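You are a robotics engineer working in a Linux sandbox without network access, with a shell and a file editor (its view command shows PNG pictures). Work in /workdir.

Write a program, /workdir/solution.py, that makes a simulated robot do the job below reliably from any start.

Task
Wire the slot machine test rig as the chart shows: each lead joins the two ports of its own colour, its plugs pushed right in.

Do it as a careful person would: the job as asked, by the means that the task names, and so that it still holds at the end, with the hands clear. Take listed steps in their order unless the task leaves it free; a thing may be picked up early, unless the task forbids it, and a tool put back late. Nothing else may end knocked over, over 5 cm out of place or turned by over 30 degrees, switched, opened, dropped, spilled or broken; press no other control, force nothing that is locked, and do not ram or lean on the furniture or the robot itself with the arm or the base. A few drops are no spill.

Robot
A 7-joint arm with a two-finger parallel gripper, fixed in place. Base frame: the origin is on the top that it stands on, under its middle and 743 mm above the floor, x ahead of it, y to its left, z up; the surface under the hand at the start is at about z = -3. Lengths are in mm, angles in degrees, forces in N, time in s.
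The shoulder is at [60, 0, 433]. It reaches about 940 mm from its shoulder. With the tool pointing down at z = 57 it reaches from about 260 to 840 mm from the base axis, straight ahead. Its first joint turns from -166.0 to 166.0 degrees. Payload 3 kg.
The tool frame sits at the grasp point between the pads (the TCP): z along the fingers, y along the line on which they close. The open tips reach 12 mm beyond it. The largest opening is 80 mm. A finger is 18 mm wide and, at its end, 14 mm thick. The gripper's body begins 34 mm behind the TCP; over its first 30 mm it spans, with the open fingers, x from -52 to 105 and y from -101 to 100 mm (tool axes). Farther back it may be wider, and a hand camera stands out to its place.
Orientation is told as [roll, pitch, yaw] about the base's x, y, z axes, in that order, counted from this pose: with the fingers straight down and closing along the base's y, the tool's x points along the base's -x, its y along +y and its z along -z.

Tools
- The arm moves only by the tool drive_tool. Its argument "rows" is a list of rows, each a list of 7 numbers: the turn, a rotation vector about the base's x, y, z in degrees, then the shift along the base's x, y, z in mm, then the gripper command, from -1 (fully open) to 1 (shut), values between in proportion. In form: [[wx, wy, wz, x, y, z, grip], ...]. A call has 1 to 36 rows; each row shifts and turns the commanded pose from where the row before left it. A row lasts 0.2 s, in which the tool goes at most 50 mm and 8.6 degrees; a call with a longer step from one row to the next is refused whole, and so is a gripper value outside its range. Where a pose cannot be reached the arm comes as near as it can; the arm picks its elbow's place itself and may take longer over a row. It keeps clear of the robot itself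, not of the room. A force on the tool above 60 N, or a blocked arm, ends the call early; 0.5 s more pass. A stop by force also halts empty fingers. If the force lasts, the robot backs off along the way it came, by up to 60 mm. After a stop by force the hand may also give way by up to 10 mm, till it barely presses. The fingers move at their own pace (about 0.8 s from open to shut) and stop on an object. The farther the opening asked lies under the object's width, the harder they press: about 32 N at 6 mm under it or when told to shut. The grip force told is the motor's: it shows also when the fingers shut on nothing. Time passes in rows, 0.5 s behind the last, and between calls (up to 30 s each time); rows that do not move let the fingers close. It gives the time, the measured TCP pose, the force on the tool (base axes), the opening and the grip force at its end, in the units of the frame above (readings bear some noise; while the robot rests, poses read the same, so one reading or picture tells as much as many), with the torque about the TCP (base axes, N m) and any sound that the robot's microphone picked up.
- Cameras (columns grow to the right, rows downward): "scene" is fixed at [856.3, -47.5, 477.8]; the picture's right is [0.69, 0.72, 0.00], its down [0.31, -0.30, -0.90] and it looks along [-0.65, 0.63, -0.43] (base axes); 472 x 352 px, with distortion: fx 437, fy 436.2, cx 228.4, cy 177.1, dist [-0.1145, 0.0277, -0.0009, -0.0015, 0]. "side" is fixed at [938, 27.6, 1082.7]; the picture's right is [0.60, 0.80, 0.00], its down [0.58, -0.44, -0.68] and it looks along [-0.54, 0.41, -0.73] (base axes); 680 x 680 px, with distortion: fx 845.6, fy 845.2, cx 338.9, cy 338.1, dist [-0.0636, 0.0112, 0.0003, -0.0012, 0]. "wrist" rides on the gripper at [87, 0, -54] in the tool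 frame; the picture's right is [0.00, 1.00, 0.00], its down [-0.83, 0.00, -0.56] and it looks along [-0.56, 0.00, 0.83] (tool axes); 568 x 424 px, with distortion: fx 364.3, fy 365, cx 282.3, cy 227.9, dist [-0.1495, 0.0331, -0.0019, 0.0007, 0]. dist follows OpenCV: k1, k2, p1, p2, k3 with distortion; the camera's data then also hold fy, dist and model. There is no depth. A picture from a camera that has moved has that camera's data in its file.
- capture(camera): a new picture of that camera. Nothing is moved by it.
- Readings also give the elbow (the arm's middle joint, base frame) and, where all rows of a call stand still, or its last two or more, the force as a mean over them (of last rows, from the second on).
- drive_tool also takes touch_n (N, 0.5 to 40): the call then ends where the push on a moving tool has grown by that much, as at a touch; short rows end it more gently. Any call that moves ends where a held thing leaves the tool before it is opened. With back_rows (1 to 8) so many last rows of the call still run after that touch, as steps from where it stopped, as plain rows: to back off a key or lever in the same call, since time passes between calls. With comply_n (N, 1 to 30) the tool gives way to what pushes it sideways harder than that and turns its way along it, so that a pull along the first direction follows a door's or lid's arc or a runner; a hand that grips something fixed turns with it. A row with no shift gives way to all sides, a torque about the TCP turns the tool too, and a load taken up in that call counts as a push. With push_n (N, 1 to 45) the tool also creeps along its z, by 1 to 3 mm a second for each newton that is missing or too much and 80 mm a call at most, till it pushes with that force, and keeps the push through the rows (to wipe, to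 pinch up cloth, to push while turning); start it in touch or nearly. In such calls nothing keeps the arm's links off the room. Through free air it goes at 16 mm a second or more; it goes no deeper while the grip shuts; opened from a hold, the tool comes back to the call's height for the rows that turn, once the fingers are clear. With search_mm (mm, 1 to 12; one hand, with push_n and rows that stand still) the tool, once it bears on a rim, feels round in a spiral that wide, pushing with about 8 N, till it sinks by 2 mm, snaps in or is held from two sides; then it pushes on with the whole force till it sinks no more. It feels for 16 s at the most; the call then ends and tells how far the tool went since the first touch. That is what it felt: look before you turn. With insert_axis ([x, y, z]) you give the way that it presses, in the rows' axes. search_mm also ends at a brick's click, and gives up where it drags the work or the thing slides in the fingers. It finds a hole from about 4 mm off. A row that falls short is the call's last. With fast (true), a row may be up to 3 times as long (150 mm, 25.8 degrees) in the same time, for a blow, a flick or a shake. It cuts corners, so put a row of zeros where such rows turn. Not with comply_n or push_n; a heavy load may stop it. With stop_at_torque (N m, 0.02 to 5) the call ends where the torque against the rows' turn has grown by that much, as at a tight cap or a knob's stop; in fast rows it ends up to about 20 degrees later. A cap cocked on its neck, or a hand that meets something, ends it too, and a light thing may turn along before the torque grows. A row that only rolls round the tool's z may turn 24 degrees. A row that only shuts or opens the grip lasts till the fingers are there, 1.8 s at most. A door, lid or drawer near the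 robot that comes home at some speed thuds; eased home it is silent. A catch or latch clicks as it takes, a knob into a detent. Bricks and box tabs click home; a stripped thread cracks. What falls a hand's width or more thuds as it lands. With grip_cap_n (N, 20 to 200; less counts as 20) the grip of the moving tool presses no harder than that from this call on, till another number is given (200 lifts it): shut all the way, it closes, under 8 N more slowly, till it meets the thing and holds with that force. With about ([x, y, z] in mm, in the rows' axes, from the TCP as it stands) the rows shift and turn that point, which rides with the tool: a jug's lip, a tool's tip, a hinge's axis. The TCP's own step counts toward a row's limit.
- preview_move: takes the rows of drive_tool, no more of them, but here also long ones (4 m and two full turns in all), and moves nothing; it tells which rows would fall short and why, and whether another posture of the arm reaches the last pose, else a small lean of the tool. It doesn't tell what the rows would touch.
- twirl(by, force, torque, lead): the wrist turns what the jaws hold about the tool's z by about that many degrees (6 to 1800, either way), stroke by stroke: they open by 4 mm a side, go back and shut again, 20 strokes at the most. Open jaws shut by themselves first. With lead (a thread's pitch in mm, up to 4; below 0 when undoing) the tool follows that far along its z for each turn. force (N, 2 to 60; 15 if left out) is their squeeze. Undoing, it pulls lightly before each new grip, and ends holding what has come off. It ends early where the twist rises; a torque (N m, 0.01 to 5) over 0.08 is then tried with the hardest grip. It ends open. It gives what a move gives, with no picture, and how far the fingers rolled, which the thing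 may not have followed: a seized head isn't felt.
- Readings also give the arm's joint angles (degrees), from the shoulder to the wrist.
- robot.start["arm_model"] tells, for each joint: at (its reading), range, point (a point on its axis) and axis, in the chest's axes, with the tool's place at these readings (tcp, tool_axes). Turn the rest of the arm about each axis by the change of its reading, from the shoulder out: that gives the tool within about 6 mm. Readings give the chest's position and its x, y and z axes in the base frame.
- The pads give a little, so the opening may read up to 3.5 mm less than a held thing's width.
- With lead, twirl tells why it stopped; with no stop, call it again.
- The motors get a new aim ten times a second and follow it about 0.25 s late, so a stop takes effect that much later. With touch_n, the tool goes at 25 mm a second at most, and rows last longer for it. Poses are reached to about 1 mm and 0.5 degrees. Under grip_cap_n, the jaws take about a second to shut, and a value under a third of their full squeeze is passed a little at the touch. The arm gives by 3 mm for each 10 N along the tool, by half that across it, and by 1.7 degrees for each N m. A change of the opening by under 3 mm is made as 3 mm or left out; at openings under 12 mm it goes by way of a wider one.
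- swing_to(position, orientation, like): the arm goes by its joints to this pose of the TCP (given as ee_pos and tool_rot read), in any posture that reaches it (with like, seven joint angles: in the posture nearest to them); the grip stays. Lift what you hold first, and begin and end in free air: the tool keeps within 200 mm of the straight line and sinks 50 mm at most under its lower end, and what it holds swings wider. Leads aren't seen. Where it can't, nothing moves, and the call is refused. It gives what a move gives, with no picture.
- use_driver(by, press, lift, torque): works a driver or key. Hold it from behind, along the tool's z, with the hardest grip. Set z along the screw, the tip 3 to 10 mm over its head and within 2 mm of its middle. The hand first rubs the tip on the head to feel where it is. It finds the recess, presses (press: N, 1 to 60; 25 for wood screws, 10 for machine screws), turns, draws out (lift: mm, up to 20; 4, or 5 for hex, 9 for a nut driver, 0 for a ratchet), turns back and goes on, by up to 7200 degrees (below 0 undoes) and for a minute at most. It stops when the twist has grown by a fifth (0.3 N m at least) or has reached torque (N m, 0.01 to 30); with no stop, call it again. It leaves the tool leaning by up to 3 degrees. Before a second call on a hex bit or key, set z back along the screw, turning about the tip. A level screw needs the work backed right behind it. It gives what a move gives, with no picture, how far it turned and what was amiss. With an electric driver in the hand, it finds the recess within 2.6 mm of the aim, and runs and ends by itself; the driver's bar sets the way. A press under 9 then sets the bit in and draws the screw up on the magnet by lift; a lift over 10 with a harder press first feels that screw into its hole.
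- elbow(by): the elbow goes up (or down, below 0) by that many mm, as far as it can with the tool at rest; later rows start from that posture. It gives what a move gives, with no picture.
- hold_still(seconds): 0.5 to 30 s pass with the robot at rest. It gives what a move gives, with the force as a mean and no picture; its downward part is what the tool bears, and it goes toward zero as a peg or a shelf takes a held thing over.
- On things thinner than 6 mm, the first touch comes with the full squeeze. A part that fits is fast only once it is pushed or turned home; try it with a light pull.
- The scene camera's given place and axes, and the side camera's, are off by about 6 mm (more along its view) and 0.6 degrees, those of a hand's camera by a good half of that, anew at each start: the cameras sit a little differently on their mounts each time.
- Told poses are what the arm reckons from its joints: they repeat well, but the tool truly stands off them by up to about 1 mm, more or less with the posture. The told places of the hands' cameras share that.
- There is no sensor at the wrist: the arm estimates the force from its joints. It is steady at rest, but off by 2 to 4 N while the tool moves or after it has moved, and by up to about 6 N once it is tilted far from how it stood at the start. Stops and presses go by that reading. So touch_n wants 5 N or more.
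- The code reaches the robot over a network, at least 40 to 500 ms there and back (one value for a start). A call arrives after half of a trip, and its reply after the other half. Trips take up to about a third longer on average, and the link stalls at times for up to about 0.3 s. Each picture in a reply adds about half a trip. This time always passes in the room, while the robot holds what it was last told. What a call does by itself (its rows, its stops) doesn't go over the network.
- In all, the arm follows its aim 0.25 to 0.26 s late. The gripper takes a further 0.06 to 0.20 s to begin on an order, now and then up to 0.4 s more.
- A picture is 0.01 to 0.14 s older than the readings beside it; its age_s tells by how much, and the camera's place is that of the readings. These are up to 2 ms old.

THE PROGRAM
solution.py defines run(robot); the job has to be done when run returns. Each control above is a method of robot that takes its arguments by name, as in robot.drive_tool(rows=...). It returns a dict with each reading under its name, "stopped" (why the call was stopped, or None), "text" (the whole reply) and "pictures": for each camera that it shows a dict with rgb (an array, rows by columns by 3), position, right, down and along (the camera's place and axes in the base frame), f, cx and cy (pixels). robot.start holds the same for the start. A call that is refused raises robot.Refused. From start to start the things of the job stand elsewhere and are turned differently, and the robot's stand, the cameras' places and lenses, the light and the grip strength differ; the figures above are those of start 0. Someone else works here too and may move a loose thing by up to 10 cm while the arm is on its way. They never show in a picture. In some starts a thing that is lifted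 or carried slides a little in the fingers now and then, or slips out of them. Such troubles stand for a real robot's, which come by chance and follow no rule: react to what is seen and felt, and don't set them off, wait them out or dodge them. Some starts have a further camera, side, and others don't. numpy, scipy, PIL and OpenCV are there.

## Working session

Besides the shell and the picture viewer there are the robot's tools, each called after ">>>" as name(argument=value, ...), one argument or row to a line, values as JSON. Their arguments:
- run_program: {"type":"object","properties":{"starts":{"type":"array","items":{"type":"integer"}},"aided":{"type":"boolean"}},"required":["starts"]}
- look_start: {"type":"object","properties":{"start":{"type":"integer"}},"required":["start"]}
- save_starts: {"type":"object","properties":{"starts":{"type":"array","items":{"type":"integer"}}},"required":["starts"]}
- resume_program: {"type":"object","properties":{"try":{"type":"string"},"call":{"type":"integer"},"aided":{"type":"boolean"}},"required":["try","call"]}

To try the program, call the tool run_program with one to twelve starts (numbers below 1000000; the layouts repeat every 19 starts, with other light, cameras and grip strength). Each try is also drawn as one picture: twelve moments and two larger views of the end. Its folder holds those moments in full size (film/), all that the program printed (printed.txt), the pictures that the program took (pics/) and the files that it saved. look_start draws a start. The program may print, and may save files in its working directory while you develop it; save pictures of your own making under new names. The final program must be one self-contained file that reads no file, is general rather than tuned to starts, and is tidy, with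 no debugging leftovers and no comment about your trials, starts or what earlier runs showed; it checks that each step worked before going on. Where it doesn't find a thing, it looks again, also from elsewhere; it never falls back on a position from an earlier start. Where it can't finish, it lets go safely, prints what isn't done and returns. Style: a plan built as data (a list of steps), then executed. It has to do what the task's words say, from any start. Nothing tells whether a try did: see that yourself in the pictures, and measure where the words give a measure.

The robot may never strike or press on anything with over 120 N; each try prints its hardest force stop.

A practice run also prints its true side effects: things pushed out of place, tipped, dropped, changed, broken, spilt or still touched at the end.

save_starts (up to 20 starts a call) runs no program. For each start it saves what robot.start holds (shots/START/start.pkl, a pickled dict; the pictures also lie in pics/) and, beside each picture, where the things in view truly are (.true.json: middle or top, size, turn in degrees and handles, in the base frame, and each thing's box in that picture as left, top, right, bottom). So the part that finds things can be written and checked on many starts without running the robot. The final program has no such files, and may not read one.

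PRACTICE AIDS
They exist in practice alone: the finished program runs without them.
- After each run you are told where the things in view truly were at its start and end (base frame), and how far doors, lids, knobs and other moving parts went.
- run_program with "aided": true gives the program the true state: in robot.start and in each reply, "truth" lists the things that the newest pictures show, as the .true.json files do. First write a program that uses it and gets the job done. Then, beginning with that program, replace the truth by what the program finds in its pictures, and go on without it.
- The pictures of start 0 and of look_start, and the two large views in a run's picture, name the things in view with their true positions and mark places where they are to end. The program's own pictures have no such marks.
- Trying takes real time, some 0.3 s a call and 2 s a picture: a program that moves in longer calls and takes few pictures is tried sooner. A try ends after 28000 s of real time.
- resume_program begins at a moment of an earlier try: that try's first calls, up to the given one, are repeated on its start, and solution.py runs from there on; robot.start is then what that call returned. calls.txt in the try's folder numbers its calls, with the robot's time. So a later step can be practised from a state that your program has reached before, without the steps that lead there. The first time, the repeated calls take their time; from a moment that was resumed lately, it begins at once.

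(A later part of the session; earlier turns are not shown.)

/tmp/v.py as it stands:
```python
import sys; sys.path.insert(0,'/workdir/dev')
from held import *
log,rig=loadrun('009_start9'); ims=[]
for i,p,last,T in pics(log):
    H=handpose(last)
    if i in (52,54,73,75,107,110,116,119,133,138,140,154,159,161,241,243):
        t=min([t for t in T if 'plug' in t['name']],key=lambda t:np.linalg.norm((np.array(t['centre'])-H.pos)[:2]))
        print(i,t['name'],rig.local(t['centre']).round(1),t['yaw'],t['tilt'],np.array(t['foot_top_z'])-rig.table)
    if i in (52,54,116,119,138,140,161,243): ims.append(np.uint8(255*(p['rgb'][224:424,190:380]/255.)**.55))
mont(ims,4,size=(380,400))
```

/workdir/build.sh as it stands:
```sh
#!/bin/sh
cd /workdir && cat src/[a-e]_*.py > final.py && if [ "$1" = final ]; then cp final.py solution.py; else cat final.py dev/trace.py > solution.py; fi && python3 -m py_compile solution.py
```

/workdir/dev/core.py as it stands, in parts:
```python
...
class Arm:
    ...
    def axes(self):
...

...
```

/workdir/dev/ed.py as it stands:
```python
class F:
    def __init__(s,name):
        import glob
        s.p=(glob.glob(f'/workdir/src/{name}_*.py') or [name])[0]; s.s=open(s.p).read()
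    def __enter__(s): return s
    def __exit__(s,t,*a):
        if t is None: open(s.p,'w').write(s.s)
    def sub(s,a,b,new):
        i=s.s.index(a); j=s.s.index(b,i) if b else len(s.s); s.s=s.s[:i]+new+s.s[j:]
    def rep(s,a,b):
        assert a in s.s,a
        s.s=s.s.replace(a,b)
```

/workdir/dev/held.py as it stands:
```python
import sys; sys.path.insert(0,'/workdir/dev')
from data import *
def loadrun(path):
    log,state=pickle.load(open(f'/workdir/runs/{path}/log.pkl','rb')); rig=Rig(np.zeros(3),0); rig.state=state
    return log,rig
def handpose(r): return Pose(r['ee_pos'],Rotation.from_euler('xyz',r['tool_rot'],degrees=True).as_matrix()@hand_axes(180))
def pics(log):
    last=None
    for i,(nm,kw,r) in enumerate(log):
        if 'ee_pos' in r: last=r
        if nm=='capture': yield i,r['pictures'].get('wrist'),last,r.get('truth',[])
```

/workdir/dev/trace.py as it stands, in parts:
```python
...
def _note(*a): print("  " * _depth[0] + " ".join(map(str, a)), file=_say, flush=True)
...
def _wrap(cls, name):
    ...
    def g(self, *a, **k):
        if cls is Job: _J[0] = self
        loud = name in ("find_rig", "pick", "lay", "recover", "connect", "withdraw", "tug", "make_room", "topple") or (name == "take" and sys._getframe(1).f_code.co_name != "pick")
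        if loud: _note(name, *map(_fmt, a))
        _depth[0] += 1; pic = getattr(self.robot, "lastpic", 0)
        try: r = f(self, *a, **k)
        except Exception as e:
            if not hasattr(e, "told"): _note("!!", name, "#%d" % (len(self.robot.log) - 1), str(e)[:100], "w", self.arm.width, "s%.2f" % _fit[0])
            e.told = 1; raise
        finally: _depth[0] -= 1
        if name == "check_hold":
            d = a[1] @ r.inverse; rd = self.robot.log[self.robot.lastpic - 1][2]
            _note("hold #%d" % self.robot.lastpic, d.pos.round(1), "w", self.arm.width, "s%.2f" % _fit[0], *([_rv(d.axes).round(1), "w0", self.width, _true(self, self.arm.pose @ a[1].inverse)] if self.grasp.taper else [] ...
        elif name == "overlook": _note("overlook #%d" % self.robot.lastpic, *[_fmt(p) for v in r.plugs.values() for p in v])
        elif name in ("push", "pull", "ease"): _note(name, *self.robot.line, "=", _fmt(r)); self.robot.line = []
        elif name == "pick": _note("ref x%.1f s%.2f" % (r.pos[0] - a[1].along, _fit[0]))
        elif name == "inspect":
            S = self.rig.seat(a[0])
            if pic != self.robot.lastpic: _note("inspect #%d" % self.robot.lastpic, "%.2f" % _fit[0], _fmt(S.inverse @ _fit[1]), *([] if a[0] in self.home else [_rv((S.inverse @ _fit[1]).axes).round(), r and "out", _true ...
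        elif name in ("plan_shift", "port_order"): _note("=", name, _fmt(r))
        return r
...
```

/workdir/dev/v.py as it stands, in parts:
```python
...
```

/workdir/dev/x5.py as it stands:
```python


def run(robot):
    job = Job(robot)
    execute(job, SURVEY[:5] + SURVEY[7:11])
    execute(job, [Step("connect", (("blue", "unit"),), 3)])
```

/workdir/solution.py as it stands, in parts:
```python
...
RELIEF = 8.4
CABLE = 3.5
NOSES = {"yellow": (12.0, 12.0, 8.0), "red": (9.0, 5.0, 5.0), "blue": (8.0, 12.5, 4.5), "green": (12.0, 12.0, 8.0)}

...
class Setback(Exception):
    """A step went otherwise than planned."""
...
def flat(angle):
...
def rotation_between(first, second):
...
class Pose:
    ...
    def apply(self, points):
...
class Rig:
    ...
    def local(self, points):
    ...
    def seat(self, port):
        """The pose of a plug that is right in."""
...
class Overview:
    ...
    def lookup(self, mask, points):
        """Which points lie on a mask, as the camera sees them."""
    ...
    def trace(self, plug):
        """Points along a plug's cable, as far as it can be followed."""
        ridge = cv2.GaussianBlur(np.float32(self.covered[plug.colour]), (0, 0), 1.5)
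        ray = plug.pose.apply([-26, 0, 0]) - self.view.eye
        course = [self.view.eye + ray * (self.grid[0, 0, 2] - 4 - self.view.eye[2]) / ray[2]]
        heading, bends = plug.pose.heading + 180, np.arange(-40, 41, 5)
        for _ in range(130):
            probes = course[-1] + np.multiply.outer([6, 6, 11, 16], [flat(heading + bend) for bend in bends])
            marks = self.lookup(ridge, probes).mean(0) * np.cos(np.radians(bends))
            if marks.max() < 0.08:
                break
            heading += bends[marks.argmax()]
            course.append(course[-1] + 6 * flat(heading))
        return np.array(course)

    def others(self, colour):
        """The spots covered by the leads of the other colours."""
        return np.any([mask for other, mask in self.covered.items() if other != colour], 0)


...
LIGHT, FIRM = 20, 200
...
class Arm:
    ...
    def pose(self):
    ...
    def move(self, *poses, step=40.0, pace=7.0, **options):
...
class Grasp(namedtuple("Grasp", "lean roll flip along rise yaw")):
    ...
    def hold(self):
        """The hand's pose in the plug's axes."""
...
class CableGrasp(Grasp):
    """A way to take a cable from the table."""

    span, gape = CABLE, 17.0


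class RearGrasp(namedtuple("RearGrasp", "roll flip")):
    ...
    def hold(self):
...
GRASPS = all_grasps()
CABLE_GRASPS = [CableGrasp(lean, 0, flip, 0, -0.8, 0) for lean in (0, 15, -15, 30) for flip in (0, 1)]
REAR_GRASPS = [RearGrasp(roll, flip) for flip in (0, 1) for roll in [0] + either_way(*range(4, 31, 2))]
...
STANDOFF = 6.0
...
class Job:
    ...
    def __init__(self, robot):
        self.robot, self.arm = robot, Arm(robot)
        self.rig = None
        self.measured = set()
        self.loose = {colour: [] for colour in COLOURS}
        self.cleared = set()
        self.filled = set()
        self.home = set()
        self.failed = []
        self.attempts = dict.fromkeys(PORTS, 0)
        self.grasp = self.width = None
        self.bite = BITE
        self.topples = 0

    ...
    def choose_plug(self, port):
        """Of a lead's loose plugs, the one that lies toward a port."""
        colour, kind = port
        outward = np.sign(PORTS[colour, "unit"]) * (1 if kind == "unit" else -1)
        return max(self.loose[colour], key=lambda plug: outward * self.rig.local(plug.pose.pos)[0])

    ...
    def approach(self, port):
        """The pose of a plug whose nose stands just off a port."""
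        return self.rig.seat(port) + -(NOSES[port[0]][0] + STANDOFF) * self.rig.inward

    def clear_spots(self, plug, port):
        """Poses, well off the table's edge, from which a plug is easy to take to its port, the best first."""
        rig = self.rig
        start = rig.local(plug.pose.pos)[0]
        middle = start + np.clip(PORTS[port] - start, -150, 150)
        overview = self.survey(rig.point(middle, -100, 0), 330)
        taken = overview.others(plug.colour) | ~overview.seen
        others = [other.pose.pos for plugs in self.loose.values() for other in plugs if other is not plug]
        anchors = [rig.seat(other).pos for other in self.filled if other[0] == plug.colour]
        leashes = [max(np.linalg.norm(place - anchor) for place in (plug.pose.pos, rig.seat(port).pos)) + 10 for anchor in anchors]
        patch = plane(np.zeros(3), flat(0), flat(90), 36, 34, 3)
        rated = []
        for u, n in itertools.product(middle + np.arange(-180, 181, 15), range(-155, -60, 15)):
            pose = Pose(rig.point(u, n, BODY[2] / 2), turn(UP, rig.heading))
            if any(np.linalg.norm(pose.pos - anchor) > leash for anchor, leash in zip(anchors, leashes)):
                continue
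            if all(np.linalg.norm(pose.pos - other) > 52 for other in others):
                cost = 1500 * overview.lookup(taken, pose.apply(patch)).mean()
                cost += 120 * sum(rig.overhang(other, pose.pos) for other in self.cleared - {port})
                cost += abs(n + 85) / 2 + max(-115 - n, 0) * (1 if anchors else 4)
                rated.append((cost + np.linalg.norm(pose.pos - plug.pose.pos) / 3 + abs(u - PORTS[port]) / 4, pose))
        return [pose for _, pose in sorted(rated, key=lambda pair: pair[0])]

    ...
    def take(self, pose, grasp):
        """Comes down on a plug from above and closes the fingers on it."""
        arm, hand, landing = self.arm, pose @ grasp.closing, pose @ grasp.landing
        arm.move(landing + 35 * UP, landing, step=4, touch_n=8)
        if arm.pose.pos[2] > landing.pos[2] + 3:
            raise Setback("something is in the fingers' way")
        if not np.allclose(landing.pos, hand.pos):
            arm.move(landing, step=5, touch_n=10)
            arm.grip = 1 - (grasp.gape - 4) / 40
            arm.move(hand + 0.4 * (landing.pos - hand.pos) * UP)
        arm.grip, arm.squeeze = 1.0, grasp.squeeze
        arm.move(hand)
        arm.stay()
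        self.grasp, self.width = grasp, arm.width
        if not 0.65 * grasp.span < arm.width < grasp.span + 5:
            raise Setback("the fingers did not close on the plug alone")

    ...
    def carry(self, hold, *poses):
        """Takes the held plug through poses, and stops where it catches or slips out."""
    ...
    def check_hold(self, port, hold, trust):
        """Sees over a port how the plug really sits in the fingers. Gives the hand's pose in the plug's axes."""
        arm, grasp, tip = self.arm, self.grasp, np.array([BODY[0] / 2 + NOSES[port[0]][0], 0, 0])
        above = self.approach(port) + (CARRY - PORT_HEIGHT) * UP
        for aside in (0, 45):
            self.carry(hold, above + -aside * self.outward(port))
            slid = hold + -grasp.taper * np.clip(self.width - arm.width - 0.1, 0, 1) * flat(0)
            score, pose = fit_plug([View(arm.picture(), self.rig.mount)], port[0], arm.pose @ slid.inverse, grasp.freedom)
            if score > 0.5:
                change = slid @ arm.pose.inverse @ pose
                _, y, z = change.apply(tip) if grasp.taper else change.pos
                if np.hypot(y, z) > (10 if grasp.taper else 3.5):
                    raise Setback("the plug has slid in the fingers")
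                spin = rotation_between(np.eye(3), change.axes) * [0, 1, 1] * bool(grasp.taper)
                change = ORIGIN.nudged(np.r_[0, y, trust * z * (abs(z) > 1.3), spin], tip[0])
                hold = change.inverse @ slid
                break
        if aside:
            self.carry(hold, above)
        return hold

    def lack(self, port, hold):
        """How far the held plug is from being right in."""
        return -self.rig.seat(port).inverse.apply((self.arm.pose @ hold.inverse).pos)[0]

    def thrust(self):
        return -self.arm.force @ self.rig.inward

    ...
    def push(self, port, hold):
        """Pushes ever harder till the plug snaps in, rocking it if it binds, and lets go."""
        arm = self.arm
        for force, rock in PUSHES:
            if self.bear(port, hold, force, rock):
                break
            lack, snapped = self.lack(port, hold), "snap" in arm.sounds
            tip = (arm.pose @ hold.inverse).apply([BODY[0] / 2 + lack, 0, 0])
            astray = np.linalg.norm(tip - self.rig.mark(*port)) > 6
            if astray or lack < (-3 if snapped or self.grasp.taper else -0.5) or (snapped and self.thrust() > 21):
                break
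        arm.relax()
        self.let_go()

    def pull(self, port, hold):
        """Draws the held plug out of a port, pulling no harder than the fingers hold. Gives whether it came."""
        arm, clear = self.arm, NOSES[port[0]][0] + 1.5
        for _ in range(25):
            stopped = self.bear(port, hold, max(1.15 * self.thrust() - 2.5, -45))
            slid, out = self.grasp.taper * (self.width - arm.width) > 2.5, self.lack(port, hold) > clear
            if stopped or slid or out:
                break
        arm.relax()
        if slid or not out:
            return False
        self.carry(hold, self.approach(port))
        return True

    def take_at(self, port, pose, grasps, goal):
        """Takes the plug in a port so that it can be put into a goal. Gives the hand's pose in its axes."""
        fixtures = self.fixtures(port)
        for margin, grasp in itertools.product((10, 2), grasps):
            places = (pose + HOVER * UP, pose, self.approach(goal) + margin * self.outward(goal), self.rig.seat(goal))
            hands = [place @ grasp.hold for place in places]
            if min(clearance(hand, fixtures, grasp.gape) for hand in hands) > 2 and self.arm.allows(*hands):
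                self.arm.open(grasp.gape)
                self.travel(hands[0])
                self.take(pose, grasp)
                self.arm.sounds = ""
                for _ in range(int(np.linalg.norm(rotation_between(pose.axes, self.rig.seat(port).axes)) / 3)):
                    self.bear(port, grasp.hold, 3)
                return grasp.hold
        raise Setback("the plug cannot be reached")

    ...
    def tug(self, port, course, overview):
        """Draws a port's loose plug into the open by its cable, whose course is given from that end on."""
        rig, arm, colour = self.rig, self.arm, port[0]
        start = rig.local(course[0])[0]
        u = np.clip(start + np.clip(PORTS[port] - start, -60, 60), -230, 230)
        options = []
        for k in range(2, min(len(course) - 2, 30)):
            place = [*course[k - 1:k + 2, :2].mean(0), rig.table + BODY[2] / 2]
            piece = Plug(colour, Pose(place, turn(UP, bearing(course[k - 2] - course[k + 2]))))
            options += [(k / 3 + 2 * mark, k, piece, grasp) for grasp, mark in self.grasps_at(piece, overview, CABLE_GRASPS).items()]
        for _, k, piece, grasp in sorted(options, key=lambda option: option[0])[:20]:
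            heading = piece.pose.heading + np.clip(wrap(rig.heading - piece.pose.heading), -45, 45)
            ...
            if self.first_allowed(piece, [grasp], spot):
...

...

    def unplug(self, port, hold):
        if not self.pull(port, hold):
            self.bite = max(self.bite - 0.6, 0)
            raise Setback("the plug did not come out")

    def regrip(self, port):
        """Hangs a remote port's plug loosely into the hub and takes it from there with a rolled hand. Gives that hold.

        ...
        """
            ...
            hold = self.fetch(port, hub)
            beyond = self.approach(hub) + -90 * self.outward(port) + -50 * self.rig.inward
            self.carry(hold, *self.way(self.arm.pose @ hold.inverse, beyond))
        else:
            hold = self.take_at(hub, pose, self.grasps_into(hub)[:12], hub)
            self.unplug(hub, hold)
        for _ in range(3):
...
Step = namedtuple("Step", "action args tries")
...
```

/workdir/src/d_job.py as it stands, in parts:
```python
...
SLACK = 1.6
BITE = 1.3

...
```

>>> resume_program(
  try="030_start12",
  call=168,
  aided=true,
)

```text
start 12: the program ran to its end; ended at 948 s after 708 calls; force stops 0; side effects: none; picture: runs/031_start12/film.png
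truly, at the start (base frame, mm): red lead middle [308.0, -400.0, -7.0]; red plug middle [425.0, -236.0, -2.0], turned 6.0 degrees; red plug middle [171.0, -384.0, -2.0], turned -9.0 degrees; yellow lead middle [331.0, -333.0, -6.0]; yellow plug middle [376.0, -257.0, -2.0], turned 9.0 degrees; yellow plug middle [295.0, -272.0, -2.0], turned -22.0 degrees; green lead middle [691.0, -288.0, -6.0]; green plug middle [640.0, -227.0, -2.0], turned 3.0 degrees; green plug middle [691.0, -220.0, -2.0], turned 42.0 degrees; blue lead middle [648.0, -378.0, -7.0]; blue plug middle [497.0, -369.0, -2.0], turned -12.0 degrees; blue plug middle [795.0, -227.0, -2.0], turned -10.0 degrees; salami baguette middle [-105.0, -315.0, 14.0], turned 8.0 degrees; serving board middle [-107.0, -270.0, -3.0], turned 3.0 degrees; courgette baguette middle [-109.0, -223.0, 14.0], turned 0.0 degrees
truly, at the end (base frame, mm): red lead middle [308.0, -316.0, 3.0]; red plug middle [463.0, -222.0, 21.0], turned 3.0 degrees; red plug middle [142.0, -238.0, 21.0], turned 3.0 degrees; yellow lead middle [351.0, -291.0, 15.0]; yellow plug middle [414.0, -223.0, 21.0], turned 3.0 degrees; yellow plug middle [281.0, -229.0, 21.0], turned 3.0 degrees; green lead middle [628.0, -278.0, 15.0]; green plug middle [558.0, -215.0, 21.0], turned 3.0 degrees; green plug middle [691.0, -209.0, 21.0], turned 3.0 degrees; blue lead middle [679.0, -299.0, 2.0]; blue plug middle [510.0, -220.0, 21.0], turned 3.0 degrees; blue plug middle [831.0, -204.0, 20.0], turned 3.0 degrees; salami baguette middle [-105.0, -315.0, 14.0], turned 8.0 degrees; serving board middle [-107.0, -270.0, -3.0], turned 3.0 degrees; courgette baguette middle [-109.0, -223.0, 14.0], turned 0.0 degrees
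All eight plugs are in.
```

>>> run_program(
  starts=[12,15,16,17],
  aided=true,
)

```text
start 12: the program ran to its end; ended at 1122 s after 1036 calls; force stops 0; side effects: none; picture: runs/032_start12/film.png
truly, at the start (base frame, mm): red lead middle [308.0, -400.0, -7.0]; red plug middle [425.0, -236.0, -2.0], turned 6.0 degrees; red plug middle [171.0, -384.0, -2.0], turned -9.0 degrees; yellow lead middle [331.0, -333.0, -6.0]; yellow plug middle [376.0, -257.0, -2.0], turned 9.0 degrees; yellow plug middle [295.0, -272.0, -2.0], turned -22.0 degrees; green lead middle [691.0, -288.0, -6.0]; green plug middle [640.0, -227.0, -2.0], turned 3.0 degrees; green plug middle [691.0, -220.0, -2.0], turned 42.0 degrees; blue lead middle [648.0, -378.0, -7.0]; blue plug middle [497.0, -369.0, -2.0], turned -12.0 degrees; blue plug middle [795.0, -227.0, -2.0], turned -10.0 degrees; salami baguette middle [-105.0, -315.0, 14.0], turned 8.0 degrees; serving board middle [-107.0, -270.0, -3.0], turned 3.0 degrees; courgette baguette middle [-109.0, -223.0, 14.0], turned 0.0 degrees
truly, at the end (base frame, mm): red lead middle [308.0, -316.0, 3.0]; red plug middle [462.0, -222.0, 21.0], turned 3.0 degrees; red plug middle [142.0, -238.0, 21.0], turned 3.0 degrees; yellow lead middle [351.0, -291.0, 15.0]; yellow plug middle [415.0, -223.0, 21.0], turned 3.0 degrees; yellow plug middle [282.0, -229.0, 21.0], turned 3.0 degrees; green lead middle [628.0, -278.0, 15.0]; green plug middle [558.0, -215.0, 21.0], turned 3.0 degrees; green plug middle [691.0, -209.0, 21.0], turned 3.0 degrees; blue lead middle [740.0, -210.0, -2.0]; blue plug middle [831.0, -204.0, 21.0], turned 2.0 degrees; blue plug middle [523.0, -217.0, -2.0], turned 101.0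 degrees; salami baguette middle [-105.0, -315.0, 14.0], turned 8.0 degrees; serving board middle [-107.0, -270.0, -3.0], turned 3.0 degrees; courgette baguette middle [-109.0, -223.0, 14.0], turned 0.0 degrees
Not done: blue plug at the hub

start 15: the program ran to its end; ended at 509 s after 362 calls; force stops 0; side effects: none; picture: runs/032_start15/film.png
truly, at the start (base frame, mm): red lead middle [264.0, -433.0, -4.0]; red plug middle [379.0, -358.0, 0.0], turned 43.0 degrees; red plug middle [60.0, -362.0, 0.0], turned 44.0 degrees; yellow lead middle [202.0, -374.0, -4.0]; yellow plug middle [250.0, -304.0, 0.0], turned 2.0 degrees; yellow plug middle [168.0, -304.0, 0.0], turned -16.0 degrees; green lead middle [576.0, -401.0, -4.0]; green plug middle [503.0, -318.0, 0.0], turned 27.0 degrees; green plug middle [664.0, -361.0, 0.0], turned -32.0 degrees; blue lead middle [617.0, -400.0, -3.0]; blue plug middle [451.0, -295.0, 0.0], turned 10.0 degrees; blue plug middle [791.0, -334.0, 0.0], turned -11.0 degrees; wiring chart middle [527.0, 81.0, 126.0], turned 6.0 degrees
truly, at the end (base frame, mm): red lead middle [240.0, -338.0, 5.0]; red plug middle [407.0, -257.0, 23.0], turned -2.0 degrees; red plug middle [86.0, -247.0, 23.0], turned -2.0 degrees; yellow lead middle [290.0, -318.0, 18.0]; yellow plug middle [359.0, -254.0, 23.0], turned -2.0 degrees; yellow plug middle [226.0, -250.0, 23.0], turned -2.0 degrees; green lead middle [567.0, -327.0, 18.0]; green plug middle [503.0, -259.0, 23.0], turned -1.0 degrees; green plug middle [636.0, -263.0, 23.0], turned -2.0 degrees; blue lead middle [612.0, -350.0, 5.0]; blue plug middle [455.0, -259.0, 23.0], turned -2.0 degrees; blue plug middle [776.0, -269.0, 23.0], turned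 -2.0 degrees
All eight plugs are in.

start 16: the program ran to its end; ended at 603 s after 443 calls; force stops 0; side effects: none; picture: runs/032_start16/film.png
truly, at the start (base frame, mm): red lead middle [214.0, -481.0, -18.0]; red plug middle [409.0, -432.0, 1.0], turned -37.0 degrees; red plug middle [86.0, -370.0, 1.0], turned -20.0 degrees; yellow lead middle [253.0, -406.0, -3.0]; yellow plug middle [340.0, -397.0, 1.0], turned -48.0 degrees; yellow plug middle [274.0, -324.0, 1.0], turned -53.0 degrees; green lead middle [564.0, -422.0, -3.0]; green plug middle [511.0, -346.0, 1.0], turned -4.0 degrees; green plug middle [639.0, -364.0, 1.0], turned -17.0 degrees; blue lead middle [561.0, -378.0, 0.0]; blue plug middle [400.0, -291.0, 1.0], turned 6.0 degrees; blue plug middle [714.0, -306.0, 1.0], turned 12.0 degrees
truly, at the end (base frame, mm): red lead middle [262.0, -344.0, 6.0]; red plug middle [424.0, -263.0, 24.0], turned -2.0 degrees; red plug middle [103.0, -252.0, 24.0], turned -2.0 degrees; yellow lead middle [307.0, -323.0, 18.0]; yellow plug middle [376.0, -260.0, 24.0], turned -2.0 degrees; yellow plug middle [243.0, -255.0, 24.0], turned -2.0 degrees; green lead middle [584.0, -333.0, 18.0]; green plug middle [520.0, -265.0, 24.0], turned -2.0 degrees; green plug middle [653.0, -270.0, 24.0], turned -2.0 degrees; blue lead middle [627.0, -326.0, 8.0]; blue plug middle [472.0, -265.0, 24.0], turned -2.0 degrees; blue plug middle [792.0, -277.0, 24.0], turned -2.0 degrees; salami baguette middle [-149.0, -307.0, 17.0], turned 3.0 degrees; serving board middle [-147.0, -262.0, 0.0], turned -2.0 degrees; courgette baguette middle [-146.0, -215.0, 17.0], turned -5.0 degrees; white pizza box inner wall middle [-295.0, -247.0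, -5.0], turned to 0.0 degrees (shut 90.0, open 0.0)
truly, parts that move: white pizza box left front ear turns from 90 (shut) to 0 (open) degrees: -0 at the start, -0 to -0 on the way, -0 at the end; white pizza box inner wall turns from 90 (shut) to 0 (open) degrees: 0 at the start, 0 to 0 on the way, 0 at the end
All eight plugs are in.

start 17: the program ran to its end; ended at 994 s after 946 calls; force stops 0; side effects: none; picture: runs/032_start17/film.png
truly, at the start (base frame, mm): red lead middle [288.0, -410.0, -5.0]; red plug middle [475.0, -416.0, 0.0], turned -36.0 degrees; red plug middle [138.0, -255.0, 0.0], turned 19.0 degrees; yellow lead middle [339.0, -384.0, -5.0]; yellow plug middle [418.0, -317.0, 0.0], turned -17.0 degrees; yellow plug middle [255.0, -323.0, 0.0], turned 25.0 degrees; green lead middle [615.0, -359.0, -5.0]; green plug middle [597.0, -278.0, 0.0], turned -36.0 degrees; green plug middle [659.0, -313.0, 0.0], turned 19.0 degrees; blue lead middle [620.0, -382.0, -5.0]; blue plug middle [535.0, -256.0, 0.0], turned -50.0 degrees; blue plug middle [772.0, -331.0, 0.0], turned -7.0 degrees
truly, at the end (base frame, mm): red lead middle [291.0, -334.0, 5.0]; red plug middle [454.0, -251.0, 23.0], turned -1.0 degrees; red plug middle [133.0, -246.0, 23.0], turned -1.0 degrees; yellow lead middle [339.0, -313.0, 17.0]; yellow plug middle [406.0, -249.0, 23.0], turned -1.0 degrees; yellow plug middle [274.0, -247.0, 23.0], turned -1.0 degrees; green lead middle [616.0, -317.0, 16.0]; green plug middle [550.0, -251.0, 23.0], turned -1.0 degrees; green plug middle [684.0, -253.0, 23.0], turned -1.0 degrees; blue lead middle [451.0, -324.0, 2.0]; blue plug middle [511.0, -249.0, 0.0], turned -109.0 degrees; blue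 plug middle [502.0, -252.0, 24.0], turned -1.0 degrees; salami baguette middle [-118.0, -308.0, 15.0], turned 4.0 degrees; serving board middle [-117.0, -263.0, -1.0], turned -1.0 degrees; courgette baguette middle [-116.0, -216.0, 15.0], turned -4.0 degrees; white pizza box inner wall middle [-265.0, -251.0, -6.0], turned to 0.0 degrees (shut 90.0, open 0.0)
truly, parts that move: white pizza box inner wall turns from 90 (shut) to 0 (open) degrees: 0 at the start, 0 to 0 on the way, 0 at the end
Not done: blue plug at the unit
```

```bash
cd /workdir && python3 dev/brief.py 031 032 | cut -c1-800
```

```text
== 031_start12
  room1
[blue unit] | pick (50 -143 h35) G(22,0,0,-4,0,0) | hold #75 [0 -0.2 -1.5] w 18.5 s0.87 | ease 4:6.1 | inspect #92 0.98 p(-5.9 -2.6 0.4) [-0 1 6] out true[-5.9 -1.5 -0.7] p1 y6 | take P(26 -22 h6) R(-16,0) | pull 2:5.7 3:5.9 -2:5.9 -3:7.3 -4:9.3 X | !! regrip #124 the plug did not come out w 6.8 s0.98
[blue unit] | inspect #134 0.98 p(-5.8 -0.4 0.2) [-0 -1 2] out true[-5.8 -0.5 -1.7] p-2 y2 | take P(24 -22 h2) G(22,0,0,-4,0,0) | pull 4:10.1 | hold #149 [0 -0.5 0] w 18.5 s0.86 | ease | inspect #162 0.89 p(-5.7 -8.4 -5.5) [2 -13 21] out true[-5.3 -8.5 -6.7] p-13 y20 | take P(32 -22 h21) R(-16,0) | pull 4:6.0 2:7.9 3:8.6 0:8.8 0:8.8 -2:9.0 X | !! regrip #196 the plug did not come out w 7.3 s0.89
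[blue unit] | inspect #206 0.94 p(-6.3 -5.2 -4.0) [1 -10 13] out true[-6.1 -4.5 -5.7] p-10 y11 | take P(29 -23 h13) G(22,0,0,-4,0,0) | pull 4:9.7 | hold #229 [0 -0.1 -0] w 18.5 s0.86 | ease 6:5.8 | inspect #245 0.97 p(-5.6 -3.9 -0.5) [-0 -1 9] out true[-6 -3.5 -0.7] p-1 y9 | take P(27 -22 h9) R(-16,0) | pull 2:5.7 2:5.8 -0:5.8 -2:5.9 -3:6.1 -5:7.3 -5:7.7 X | !! regrip #275 the plug did not come out w 7.0 s0.97
[blue unit] | inspect #285 0.99 p(-5.4 -1.4 -1.1) [-0 -2 3] out true[-5.8 -0.5 -1.7] p-2 y3 | take P(25 -22 h3) G(22,0,0,-4,0,0) | pull 7:11.3 | hold #304 [0 -0.2 1.8] w 18.5 s0.83 | ease | inspect #317 0.91 p(-4.7 -12.6 -6.6) [3 -14 31] out true[-4.5 -12.6 -7.7] p-15 y29 | take P(37 -21 h32) R(-16,0) | pull 1:4.8 2:6.6 5:7.5 3:7.6 -2:7.5 X | !! regrip #348 the plug did not come out w 7.0 s0.91
[blue unit] | inspect #358 0.96 p(-5.1 -2.5 -1.6) [0 -3 6] out true[-4.9 -1.5 -1.7] p-4 y6 | take P(26 -22 h6) G(22,0,0,-4,0,0) | pull 7:9.8 | hold #378 [0 -0.1 -0] w 18.5 s0.87 | ease | inspect #391 0.94 p(-6.5 -6.5 -5.3) [1 -12 15] out true[-7.1 -5.4 -6.7] p-12 y14 | take P(30 -23 h15) R(-16,0) | pull 4:11.0 | hold #429 [1.9 0 -1.7] w 7.3 s0.94 [0 -3.9 1.2] w0 7.9 true[2.1 -0.1 -3.3] p-6 y2 | ease 22:5.8 | push snap@14 | inspect #454 0.68 p(0.4 0.1 -0.1)
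  gh:11N gu:8N hold[0 -0.1 1.5]s0.82 ref x0.1 s0.00 rh:12N yh:13N yu:6N bh:5N ru:5N 0.2 -0.4 0.6 0.3 0.5 1.6 0.1 0.3
cpu 32 grip 28.8
== 032_start12
  room1
[blue unit] | to(101 -80 h0) | pick (311 -38 h3) G(0,-3,0,-4,0,0) ref x0.5 s0.00 | lay | pick (102 -80 h12) G(22,0,0,-4,0,0) | hold #101 [0 0 0] w 18.5 s0.86 | ease 4:6.6 | inspect #117 0.98 p(-6.0 -2.8 -0.3) [-0 0 6] out true[-6.1 -2.5 -0.7] p0 y6 | take P(26 -23 h6) R(-16,0) | pull 2:6.6 2:6.3 -2:6.5 -4:7.4 -5:9.8 X | !! regrip #149 the plug did not come out w 6.8 s0.98
[blue unit] | inspect #164 0.04 p(-8.2 8.4 0.0) [0 0 -20] None true[-46.3 13.7 -23.7] p0 y47 | to(54 -80 h0) | pick (10 -64 h47) G(6,-6,0,9,0,0) ref x0.2 s0.48 | lay | pick (56 -82 h25) G(22,0,0,-4,0,0) | hold #208 [0 -0.2 0] w 18.5 s0.83 | ease 1:7.1 | inspect #223 0.95 p(-6.1 -6.5 -4.2) [1 -10 16] out true[-6.3 -6.4 -5.7] p-10 y16 | take P(30 -23 h16) R(-16,0) | pull 2:7.1 5:7.6 3:7.6 3:7.5 -2:7.8 X | !! regrip #255 the plug did not come out w 7.3 s0.95
[blue unit] | inspect #265 1.00 p(-5.4 -1.6 -1.4) [0 -2 3] out true[-6 -0.5 -1.7] p-3 y3 | take P(25 -22 h3) G(22,0,0,-4,0,0) | pull 7:10.2 | hold #284 [0 -0.1 -1.6] w 18.5 s0.86 | ease | inspect #297 0.95 p(-6.0 -7.1 -4.3) [1 -10 18] out true[-6.4 -7.4 -5.7] p-11 y17 | take P(31 -22 h18) R(-16,0) | pull 6:7.3 1:8.6 3:9.0 2:9.3 -3:9.6 X | !! regrip #329 the plug did not come out w 7.0 s0.95
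[blue unit] | inspect #339 0.91 p(-6.1 -5.9 -4.2) [1 -11 15] out true[-6.3 -5.4 -5.7] p-11 y14 | take P(30 -22 h16) G(22,0,0,-4,0,0) | pull 5:10.5 | hold #362 [0 0 -1.7] w 18.5 s0.85 | ease | inspect #375 0.92 p(-5.6 -8.3 -4.3) [2 -11 21] out true[-6.5 -8.4 -5.7] p-12 y20 | take P(32 -22 h21) R(-16,0) | pull 6:9.6 | hold #415 [3.7 0.1 -2.6] w 6.6 s0.84 [-0 -2.3 1] w0 8.1 true[4.5 0.2 -3.4] p-6 y2 | ease 22:6.7 | push 8:6.6 13:6.5 X | inspect #439 0.93 p(-8.5 1.2 -6.4) [-1 -14 -1] out true[-8.6 1.8 -7.7] p-15 y-3 | take P(344 -25 h-1) R(-20,0) | !! take #465 the fingers did not close on the plug alone w 0.0 s0.93
[blue unit] | inspect #478 0.28 p(-8.8 -9.4 -0.0) [-0 -0 -3] None true[-10.3 -12.2 -23.7] p0 y-4 | shift [None None] | tug [blue unit] arr Overview | !! tug #484 the cable cannot be taken w 44.0 s1.00
[blue unit] | to(104 -80 h0) | pick (359 -26 h-5) G(6,-18,0,-4,0,0) ref x-0.1 s0.00 | lay | pick (105 -79 h6) G(22,0,0,-4,0,0) | hold #525 [0 -0.3 0] w 18.5 s0.90 | ease 4:7.0 | inspect #540 1.00 p(-5.9 -5.2 0.2) [-0 0 12] out true[-6.2 -4.5 -0.7] p0 y12 | take P(28 -23 h12) R(-16,0) | pull 3:6.1 4:6.3 -0:6.5 -3:7.9 -3:9.1 X | !! regrip #571 the plug did not come out w 7.0 s1.00
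[blue unit] | inspect #581 0.99 p(-5.7 -4.1 -1.8) [0 -4 9] out true[-6.2 -3.5 -2.7] p-4 y9 | take P(27 -22 h9) G(22,0,0,-4,0,0) | pull 5:10.4 | hold #602 [0 -0.2 -0] w 18.5 s0.81 | ease | inspect #615 0.90 p(-7.2 -5.7 -5.2) [1 -13 13] out true[-7.3 -5.4 -6.7] p-13 y12 | take P(29 -24 h13) R(-16,0) | !! take #637 the fingers did not close on the plug alone w 0.0 s0.90
  gh:10N gu:5N
make_room [red hub] | shift [None None]
  rh:12N hold[0 -0.2 -2.4]s0.90 ref x-0.1 s0.00 yh:10N yu:8N
make_room [blue hub] | shift [None None]
  bh*:4N ru:5N hold[0 -0.2 -2.6]s0.74
[blue unit] | inspect #920 0.63 p(0.2 0.1 0.1) | take P(24 -17 h0) G(22,0,0,-4,0,0) | pull 10:10.1 | hold #939 [0 -0.2 -0] w 18.5 s0.86 | ease | inspect #952 0.75 p(-7.1 1.0 -0.8) [-0 -3 -3] out true[-7.9 2.6 -1.7] p-2 y-3 | take P(22 -24 h-3) R(-16,0) | pull 2:10.4 | hold #985 [0 -0.4 0.7] w 7.7 s0.92 [0 1.7 0.5] w0 7.7 true[-0.7 0.9 0.1] p0 y0 | ease 4:6.1 | push snap@12 | inspect #1005 0.67 p(0.9 0.4 -0.0)
  -0.0 1.4 0.4 0.3 1.5
[blue hub] | shift [None None] | tug [blue hub] [[549 -211.6 -6.3]] Overview | !! tug #1023 the cable cannot be taken w 43.8 s1.00
  same
  same
  same
  0.5
cpu 68 grip 28.9
== 032_start15
  gh:12N gu:15N bh:11N rh:9N hold[0 0 1.3]s0.80 yh:12N yu:11N ru:9N bu*:13N -0.1 0.6 0.4 0.4 0.4 1.6 0.0 1.1
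cpu 28 grip 59.7
== 032_start16
[blue unit] | pick (267 -49 h14) G(14,0,0,-4,0,0) | hold #60 [0 0 0] w 18.3 s0.94 | ease 8:6.6 | inspect #78 0.89 p(-6.4 -0.1 -0.2) [-0 0 0] out true[-7.9 0 0.2] p0 y0 | take P(24 -23 h0) R(-10,0) | pull 3:10.1 | hold #107 [0 0.3 1] w 7.9 s1.00 [-0 2.3 -0.7] w0 7.9 true[-0.4 -0 1] p0 y0 | ease 11:6.5 | push snap@17 | inspect #128 0.66 p(1.5 0.7 -0.0)
  gh*:29N yu:26N gu:26N bh*:20N yh:15N rh:25N hold[0 0.1 1.5]s0.82 ru:31N 1.4 0.3 -0.0 2.6(s0.56) 0.6 -0.0 0.5 0.4
cpu 38 grip 29.9
== 032_start17
[blue unit] | to(40 -80 h0) | pick (295 -91 h-6) G(0,-6,0,-4,4.5,0) | lay | shift [None None] | tug [blue unit] arr Overview | take P(-7 -58 h-28) G(30,0,0,0,-0.8,0) | !! take #73 the fingers did not close on the plug alone w 0.0 s1.00
[blue unit] | shift [None None] | tug [blue unit] arr Overview | take P(-17 -58 h-22) G(15,0,0,0,-0.8,0) | !! take #92 the fingers did not close on the plug alone w 1.8 s1.00
  same
  same
  same
  same
  same
  yh:20N yu:19N
make_room [blue hub] | shift [None None]
  bh:19N hold[0 -0.1 1.4]s0.83
make_room [green hub] | shift [None None]
  gh*:20N hold[0 0.1 -2.1]s0.97 gu:22N rh*:17N ru:16N
[blue unit] | inspect #483 0.62 p(0.2 -0.1 0.1) | take P(24 -17 h0) G(22,0,0,-4,0,0) | pull 11:10.0pop | hold #503 [0 -0.3 -0] w 17.9 s0.94 | ease 7:6.4 | inspect #524 0.66 p(-6.1 -0.7 -6.3) [0 -18 2] out true[-5.4 -0.3 -7.9] p-15 y2 | !! regrip #572 the plug cannot be reached w 43.9 s0.66
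[blue unit] | inspect #578 0.63 p(-6.3 -0.4 -6.4) [0 -17 2] out true[-5.4 -0.3 -7.9] p-15 y2 | take P(24 -23 h2) G(22,0,0,-4,0,0) | pull 4:9.8 | hold #597 [0 0.1 -0] w 18.2 s0.91 | ease 11:6.0 | inspect #615 0.80 p(-5.3 -0.0 2.4) [-0 -1 1] out true[-5.4 0.7 1.1] p2 y1 | !! regrip #691 the plug cannot be reached w 43.9 s0.80
  same
  same
  -0.1 1.7
[blue hub] | inspect #909 0.79 p(-5.4 0.2 2.2) [0 -2 1] out true[-5.4 0.7 0.1] p1 y1 | take P(24 -22 h1) R(0,0) | push snap@32 | inspect #933 0.53 p(0.4 0.1 0.1)
  0.3 1.9 -0.1 0.4
cpu 66 grip 58.8
```

```bash
cd /workdir && grep -E "overlook|preview" runs/032_start17/say.txt | sed -n 4,10p | sed 's/\(red\|yellow\)P([^)]*)//g' | cut -c1-200; python3 dev/v.py 032_start17 33 66 84 120
```

```text
      overlook #42 blueP(295.3 -91.4 7.0 h-6) greenP(118.8 -42.9 7.0 h-35) greenP(181.8 -77.6 7.0 h18)
      overlook #67   blueP(41.9 -82.1 7.0 h44) blueP(53.9 -20.6 7.0 h-69) greenP(183.1 -77.8 7.0 h20) greenP(120.0 -43.3 7.0 h-35)
      overlook #80 greenP(119.0 -42.8 7.0 h-35) greenP(182.6 -77.7 7.0 h21)
      overlook #83   blueP(48.3 -19.3 7.0 h-74) blueP(43.2 -82.2 7.0 h42) greenP(118.3 -42.5 7.0 h-33) greenP(182.3 -77.6 7.0 h20)
      overlook #86   blueP(44.4 -83.1 7.0 h43) blueP(49.4 -20.4 7.0 h-76) greenP(182.5 -77.5 7.0 h20) greenP(119.6 -43.1 7.0 h-35)
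      overlook #99 greenP(182.2 -77.6 7.0 h20) greenP(117.7 -35.0 7.0 h-123)
      overlook #102   blueP(44.3 -13.3 7.0 h-68) blueP(43.4 -82.3 7.0 h42) greenP(182.5 -77.7 7.0 h20) greenP(118.5 -42.4 7.0 h-33)
```

View /tmp/a.png

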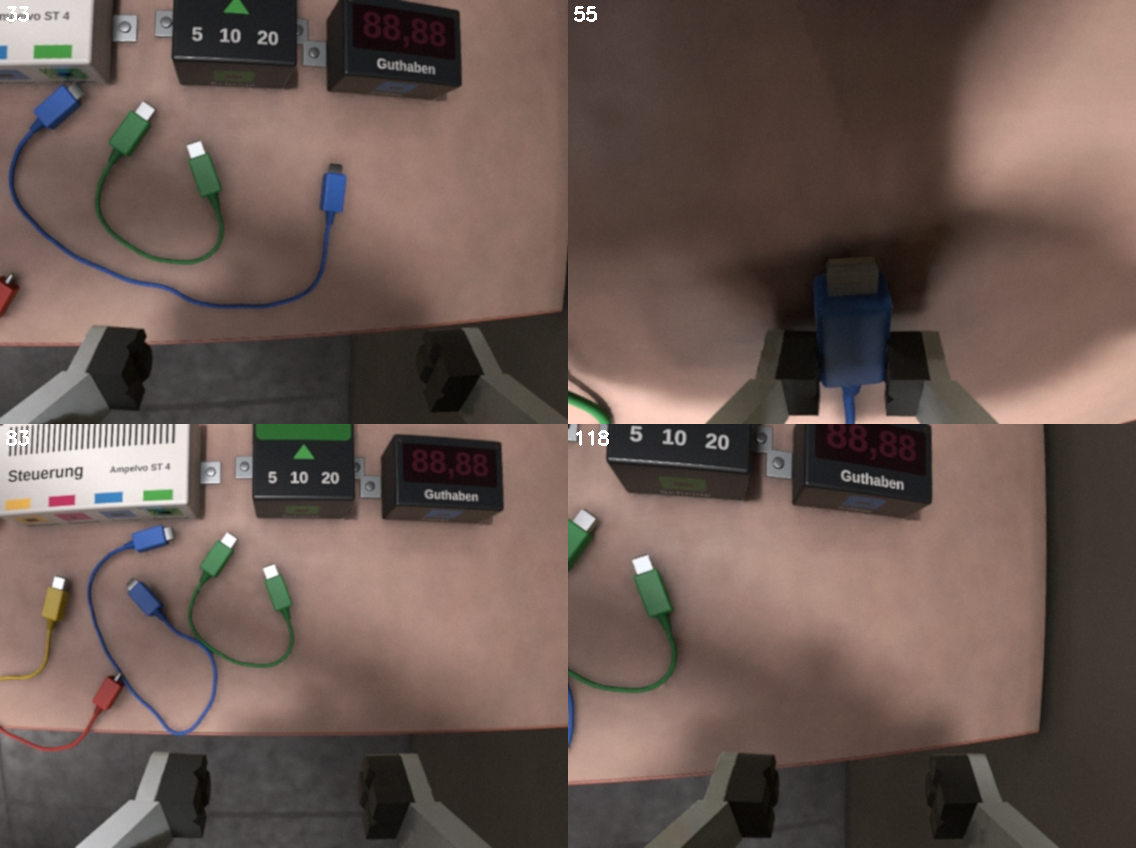

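```bash
cd /workdir && cat > /tmp/e.py <<'EOF'
from ed import F
with F('b') as f:
    f.sub('        heading, bends = plug', '\n    def others', '''        heading, bends, lost = plug.pose.heading + 180, np.arange(-40, 41, 5), 0
        while len(course) < 130 and lost < 6:
            probes = course[-1] + np.multiply.outer([6, 6, 11, 16], [flat(heading + bend) for bend in bends])
            marks = self.lookup(ridge, probes).mean(0) * np.cos(np.radians(bends))
            lost = 0 if marks.max() > 0.08 else lost + 1
            heading += 0 if lost else bends[marks.argmax()]
            course.append(course[-1] + 6 * flat(heading))
        return np.array(course[:len(course) - lost])
''')
with F('a') as f:
    f.rep('CABLE = 3.5\n', 'CABLE = 4.0\n')
with F('c') as f:
    f.rep('''    span, gape = CABLE, 17.0
''', '''    span, gape, squeeze = CABLE, 17.0, LIGHT
    cost = property(lambda self: abs(self.lean) / 3 + abs(self.roll))
''')
    f.rep('[CableGrasp(lean, 0, flip, 0, -0.8, 0) for lean in (0, 15, -15, 30) for flip in (0, 1)]', '[CableGrasp(lean, 0, flip, 0, -1.6, 0) for lean in (0, 6, -6, 14, -14) for flip in (0, 1)]')
with F('d') as f:
    f.rep('0.65 * grasp.span < arm.width', '0.7 * grasp.span - 2.2 < arm.width')
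    f.rep('"""Of a lead\'s loose plugs, the one that lies toward a port."""', '"""Of a lead\'s loose plugs, the one whose end of the cable lies toward a port."""')
    f.rep('outward * self.rig.local(plug.pose.pos)[0])', 'outward * self.rig.local(plug.pose.apply([-60, 0, 0]))[0])')
    f.rep('''                cost += abs(n + 85)''', '''                cost += sum(max(80 - (u - mate) * np.sign(start - mate), 0) for mate in mates)
                cost += abs(n + 85)''')
    f.rep('''        anchors = [rig.seat''', '''        mates = [rig.local(other.pose.pos)[0] for other in self.loose[plug.colour] if other is not plug]
        anchors = [rig.seat''')
    f.rep('-(NOSES[port[0]][0] + STANDOFF) * self.rig.inward', '-(NOSES[port[0]][0] + STANDOFF + self.slid()) * self.rig.inward')
    f.rep('self.grasp = self.width = None', 'self.grasp, self.width = GRASPS[0], 0.0')
    f.rep('''            slid = hold + -grasp.taper * np.clip(self.width - arm.width - 0.1, 0, 1) * flat(0)
''', '''            expected = self.held(hold)
''')
    f.rep('port[0], arm.pose @ slid.inverse, grasp.freedom)', 'port[0], expected, grasp.freedom)')
    f.rep('change = slid @ arm.pose.inverse @ pose', 'change = expected.inverse @ pose')
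    f.rep('hold = change.inverse @ slid', 'hold = change.inverse @ hold')
    f.sub('    def lack', '    def thrust', '''    def slid(self):
        """How far the fingers have slid back along a strain relief, which tapers."""
        return self.grasp.taper * max(self.width - self.arm.width - 0.1, 0)

    def held(self, hold):
        """The pose of the held plug."""
        return self.arm.pose @ (hold + [-self.slid(), 0, 0]).inverse

    def lack(self, port, hold):
        """How far the held plug is from being right in."""
        return -self.rig.seat(port).inverse.apply(self.held(hold).pos)[0]

''')
    f.rep('tip = (arm.pose @ hold.inverse).apply', 'tip = self.held(hold).apply')
    f.sub('    def pull', '    def take_at', '''    def pull(self, port, hold):
        """Draws the held plug out of a port along its own length."""
        arm = self.arm
        out = NOSES[port[0]][0] + STANDOFF - self.lack(port, hold) + (5 if self.grasp.taper else 20)
        stuck = arm.move(arm.pose + -out * self.held(hold).axes[:, 0], step=5, touch_n=20 if self.grasp.taper else 40)
        if stuck or arm.width < 0.65 * self.grasp.span:
            self.bite = max(self.bite - 0.5, 0.7)
            raise Setback("the plug did not come out")
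        self.carry(hold, self.approach(port))

''')
    f.sub('                for _ in range(int(np.linalg.norm(rotation_between(pose.axes', '                return grasp.hold', '')
    f.sub('    def unplug', '    def regrip', '')
    f.rep('self.unplug(', 'self.pull(')
    f.rep('self.bite = max(self.bite - 0.6, 0)', 'self.bite = max(self.bite - 0.5, 0.3)')
    f.rep('-50 * self.rig.inward', '-30 * self.rig.inward')
    f.rep('min(len(course) - 2, 30)', 'min(len(course) - 2, 50)')
    f.rep('(k / 3 + 2 * mark, k', '(k / 3 + 2 * mark + grasp.cost, k')
    f.rep('''            options += [(k''', '''            if overview.lookup(overview.covered[colour], course[k - 1:k + 2]).sum() > 1:
                options += [(k''')
with F('/workdir/dev/trace.py') as f:
    f.rep('elif name in ("push", "pull", "ease")', 'elif name == "pull": _note("out", self.width, self.arm.width)\n        elif name in ("push", "ease")')
with F('/workdir/dev/x5.py') as f:
    f.rep('[Step("connect", (("blue", "unit"),), 3)]', '[Step("make_room", (("blue", "unit"),), 2), Step("connect", (("blue", "unit"),), 4), Step("connect", (("blue", "hub"),), 4)]')
EOF
PYTHONPATH=dev python3 /tmp/e.py && cat src/[a-e]_*.py dev/x5.py dev/trace.py > solution.py; python3 -m py_compile solution.py
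```

```text
(no output)
```

>>> run_program(
  starts=[12,17],
  aided=true,
)

```text
start 12: the program ran to its end; ended at 246 s after 190 calls; force stops 0; side effects: none; picture: runs/033_start12/film.png
truly, at the start (base frame, mm): red lead middle [308.0, -400.0, -7.0]; red plug middle [425.0, -236.0, -2.0], turned 6.0 degrees; red plug middle [171.0, -384.0, -2.0], turned -9.0 degrees; yellow lead middle [331.0, -333.0, -6.0]; yellow plug middle [376.0, -257.0, -2.0], turned 9.0 degrees; yellow plug middle [295.0, -272.0, -2.0], turned -22.0 degrees; green lead middle [691.0, -288.0, -6.0]; green plug middle [640.0, -227.0, -2.0], turned 3.0 degrees; green plug middle [691.0, -220.0, -2.0], turned 42.0 degrees; blue lead middle [648.0, -378.0, -7.0]; blue plug middle [497.0, -369.0, -2.0], turned -12.0 degrees; blue plug middle [795.0, -227.0, -2.0], turned -10.0 degrees; salami baguette middle [-105.0, -315.0, 14.0], turned 8.0 degrees; serving board middle [-107.0, -270.0, -3.0], turned 3.0 degrees; courgette baguette middle [-109.0, -223.0, 14.0], turned 0.0 degrees
truly, at the end (base frame, mm): red lead middle [308.0, -400.0, -7.0]; red plug middle [425.0, -236.0, -2.0], turned 6.0 degrees; red plug middle [171.0, -384.0, -2.0], turned -9.0 degrees; yellow lead middle [331.0, -333.0, -6.0]; yellow plug middle [376.0, -257.0, -2.0], turned 9.0 degrees; yellow plug middle [295.0, -272.0, -2.0], turned -22.0 degrees; green lead middle [691.0, -288.0, -6.0]; green plug middle [640.0, -227.0, -2.0], turned 3.0 degrees; green plug middle [691.0, -220.0, -2.0], turned 42.0 degrees; blue lead middle [680.0, -300.0, 4.0]; blue plug middle [510.0, -220.0, 21.0], turned 3.0 degrees; blue plug middle [830.0, -204.0, 21.0], turned 1.0 degrees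; wiring chart middle [516.0, 118.0, 124.0], turned 8.0 degrees

start 17: the program ran to its end; ended at 337 s after 238 calls; force stops 0; side effects: none; picture: runs/033_start17/film.png
truly, at the start (base frame, mm): red lead middle [288.0, -410.0, -5.0]; red plug middle [475.0, -416.0, 0.0], turned -36.0 degrees; red plug middle [138.0, -255.0, 0.0], turned 19.0 degrees; yellow lead middle [339.0, -384.0, -5.0]; yellow plug middle [418.0, -317.0, 0.0], turned -17.0 degrees; yellow plug middle [255.0, -323.0, 0.0], turned 25.0 degrees; green lead middle [615.0, -359.0, -5.0]; green plug middle [597.0, -278.0, 0.0], turned -36.0 degrees; green plug middle [659.0, -313.0, 0.0], turned 19.0 degrees; blue lead middle [620.0, -382.0, -5.0]; blue plug middle [535.0, -256.0, 0.0], turned -50.0 degrees; blue plug middle [772.0, -331.0, 0.0], turned -7.0 degrees
truly, at the end (base frame, mm): red lead middle [288.0, -410.0, -5.0]; red plug middle [475.0, -415.0, 0.0], turned -36.0 degrees; red plug middle [138.0, -255.0, 0.0], turned 19.0 degrees; yellow lead middle [339.0, -384.0, -5.0]; yellow plug middle [418.0, -317.0, 0.0], turned -17.0 degrees; yellow plug middle [255.0, -323.0, 0.0], turned 25.0 degrees; green lead middle [617.0, -357.0, -5.0]; green plug middle [597.0, -278.0, 0.0], turned -36.0 degrees; green plug middle [663.0, -309.0, 0.0], turned 18.0 degrees; blue lead middle [671.0, -340.0, 7.0]; blue plug middle [502.0, -252.0, 23.0], turned -1.0 degrees; blue plug middle [823.0, -257.0, 22.0], turned -2.0 degrees; wiring chart middle [552.0, 66.0, 125.0], turned 10.0 degrees
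```

```bash
cd /workdir && python3 dev/brief.py 033 | cut -c1-800
```

```text
== 033_start12
  room1
[blue unit] | to(101 -80 h0) | pick (311 -40 h4) G(0,-3,0,-4,0,0) ref x-0.4 s0.00 | lay | pick (101 -81 h9) G(22,0,0,-4,0,0) | hold #92 [0 -0.5 0] w 18.5 s0.88 | ease 2:6.6 | inspect #108 1.00 p(-6.6 -4.9 -0.7) [0 -1 11] out true[-6 -4.5 -0.4] p-1 y11 | take P(28 -23 h11) R(-16,0) | out 7.7 7.7 | hold #136 [0 -0.2 0.1] w 7.7 s1.00 [0 3.4 1] w0 7.7 true[-0.7 0.6 -0.2] p1 y1 | ease 8:6.2 | push snap@12 | inspect #157 0.99 p(-0.9 0.4 -0.0)
  bh:5N
cpu 18 grip 28.7
== 033_start17
[blue unit] | to(130 -95 h0) | pick (295 -89 h-7) G(0,-6,0,-4,4.5,0) | lay | pick (131 -97 h19) G(22,0,0,-4,0,0) | hold #70 [0 0.1 0] w 17.9 s0.80 | ease 11:6.7 | inspect #90 0.10 p(5.8 -9.8 0.0) [0 0 21] None true[-1.7 -26.1 -23] p0 y-71 | !! regrip #90 the plug fell out w 44.2 s0.10
[blue unit] | to(54 -80 h0) | pick (68 -47 h41) G(6,-6,0,-4,0,0) ref x0.1 s0.27 | lay | pick (52 -77 h41) G(22,0,0,-4,0,0) | hold #134 [0 0.7 0] w 17.9 s0.84 | ease 12:5.3 | inspect #153 0.60 p(-5.6 0.0 0.1) [-0 5 0] out true[-4.2 0.8 0] p2 y0 | take P(24 -22 h0) R(-18,0) | out 7.5 7.5 | hold #183 [0 0 -0.3] w 7.5 s0.89 [0 -0.6 -0.8] w0 7.5 true[0.3 0.2 -1.7] p-2 y0 | ease 7:6.3 | push snap@19 | inspect #203 0.69 p(2.1 -0.2 0.1)
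  bh:17N
cpu 23 grip 58.6
```

```bash
cd /workdir && ls runs/033_start17 && sed -i 's/^BITE = 1.3/BITE = 1.7/' src/d_job.py && ./build.sh
```

```text
calls.txt
film
film.png
log.pkl
pics
printed.txt
say.txt
solution.py
```

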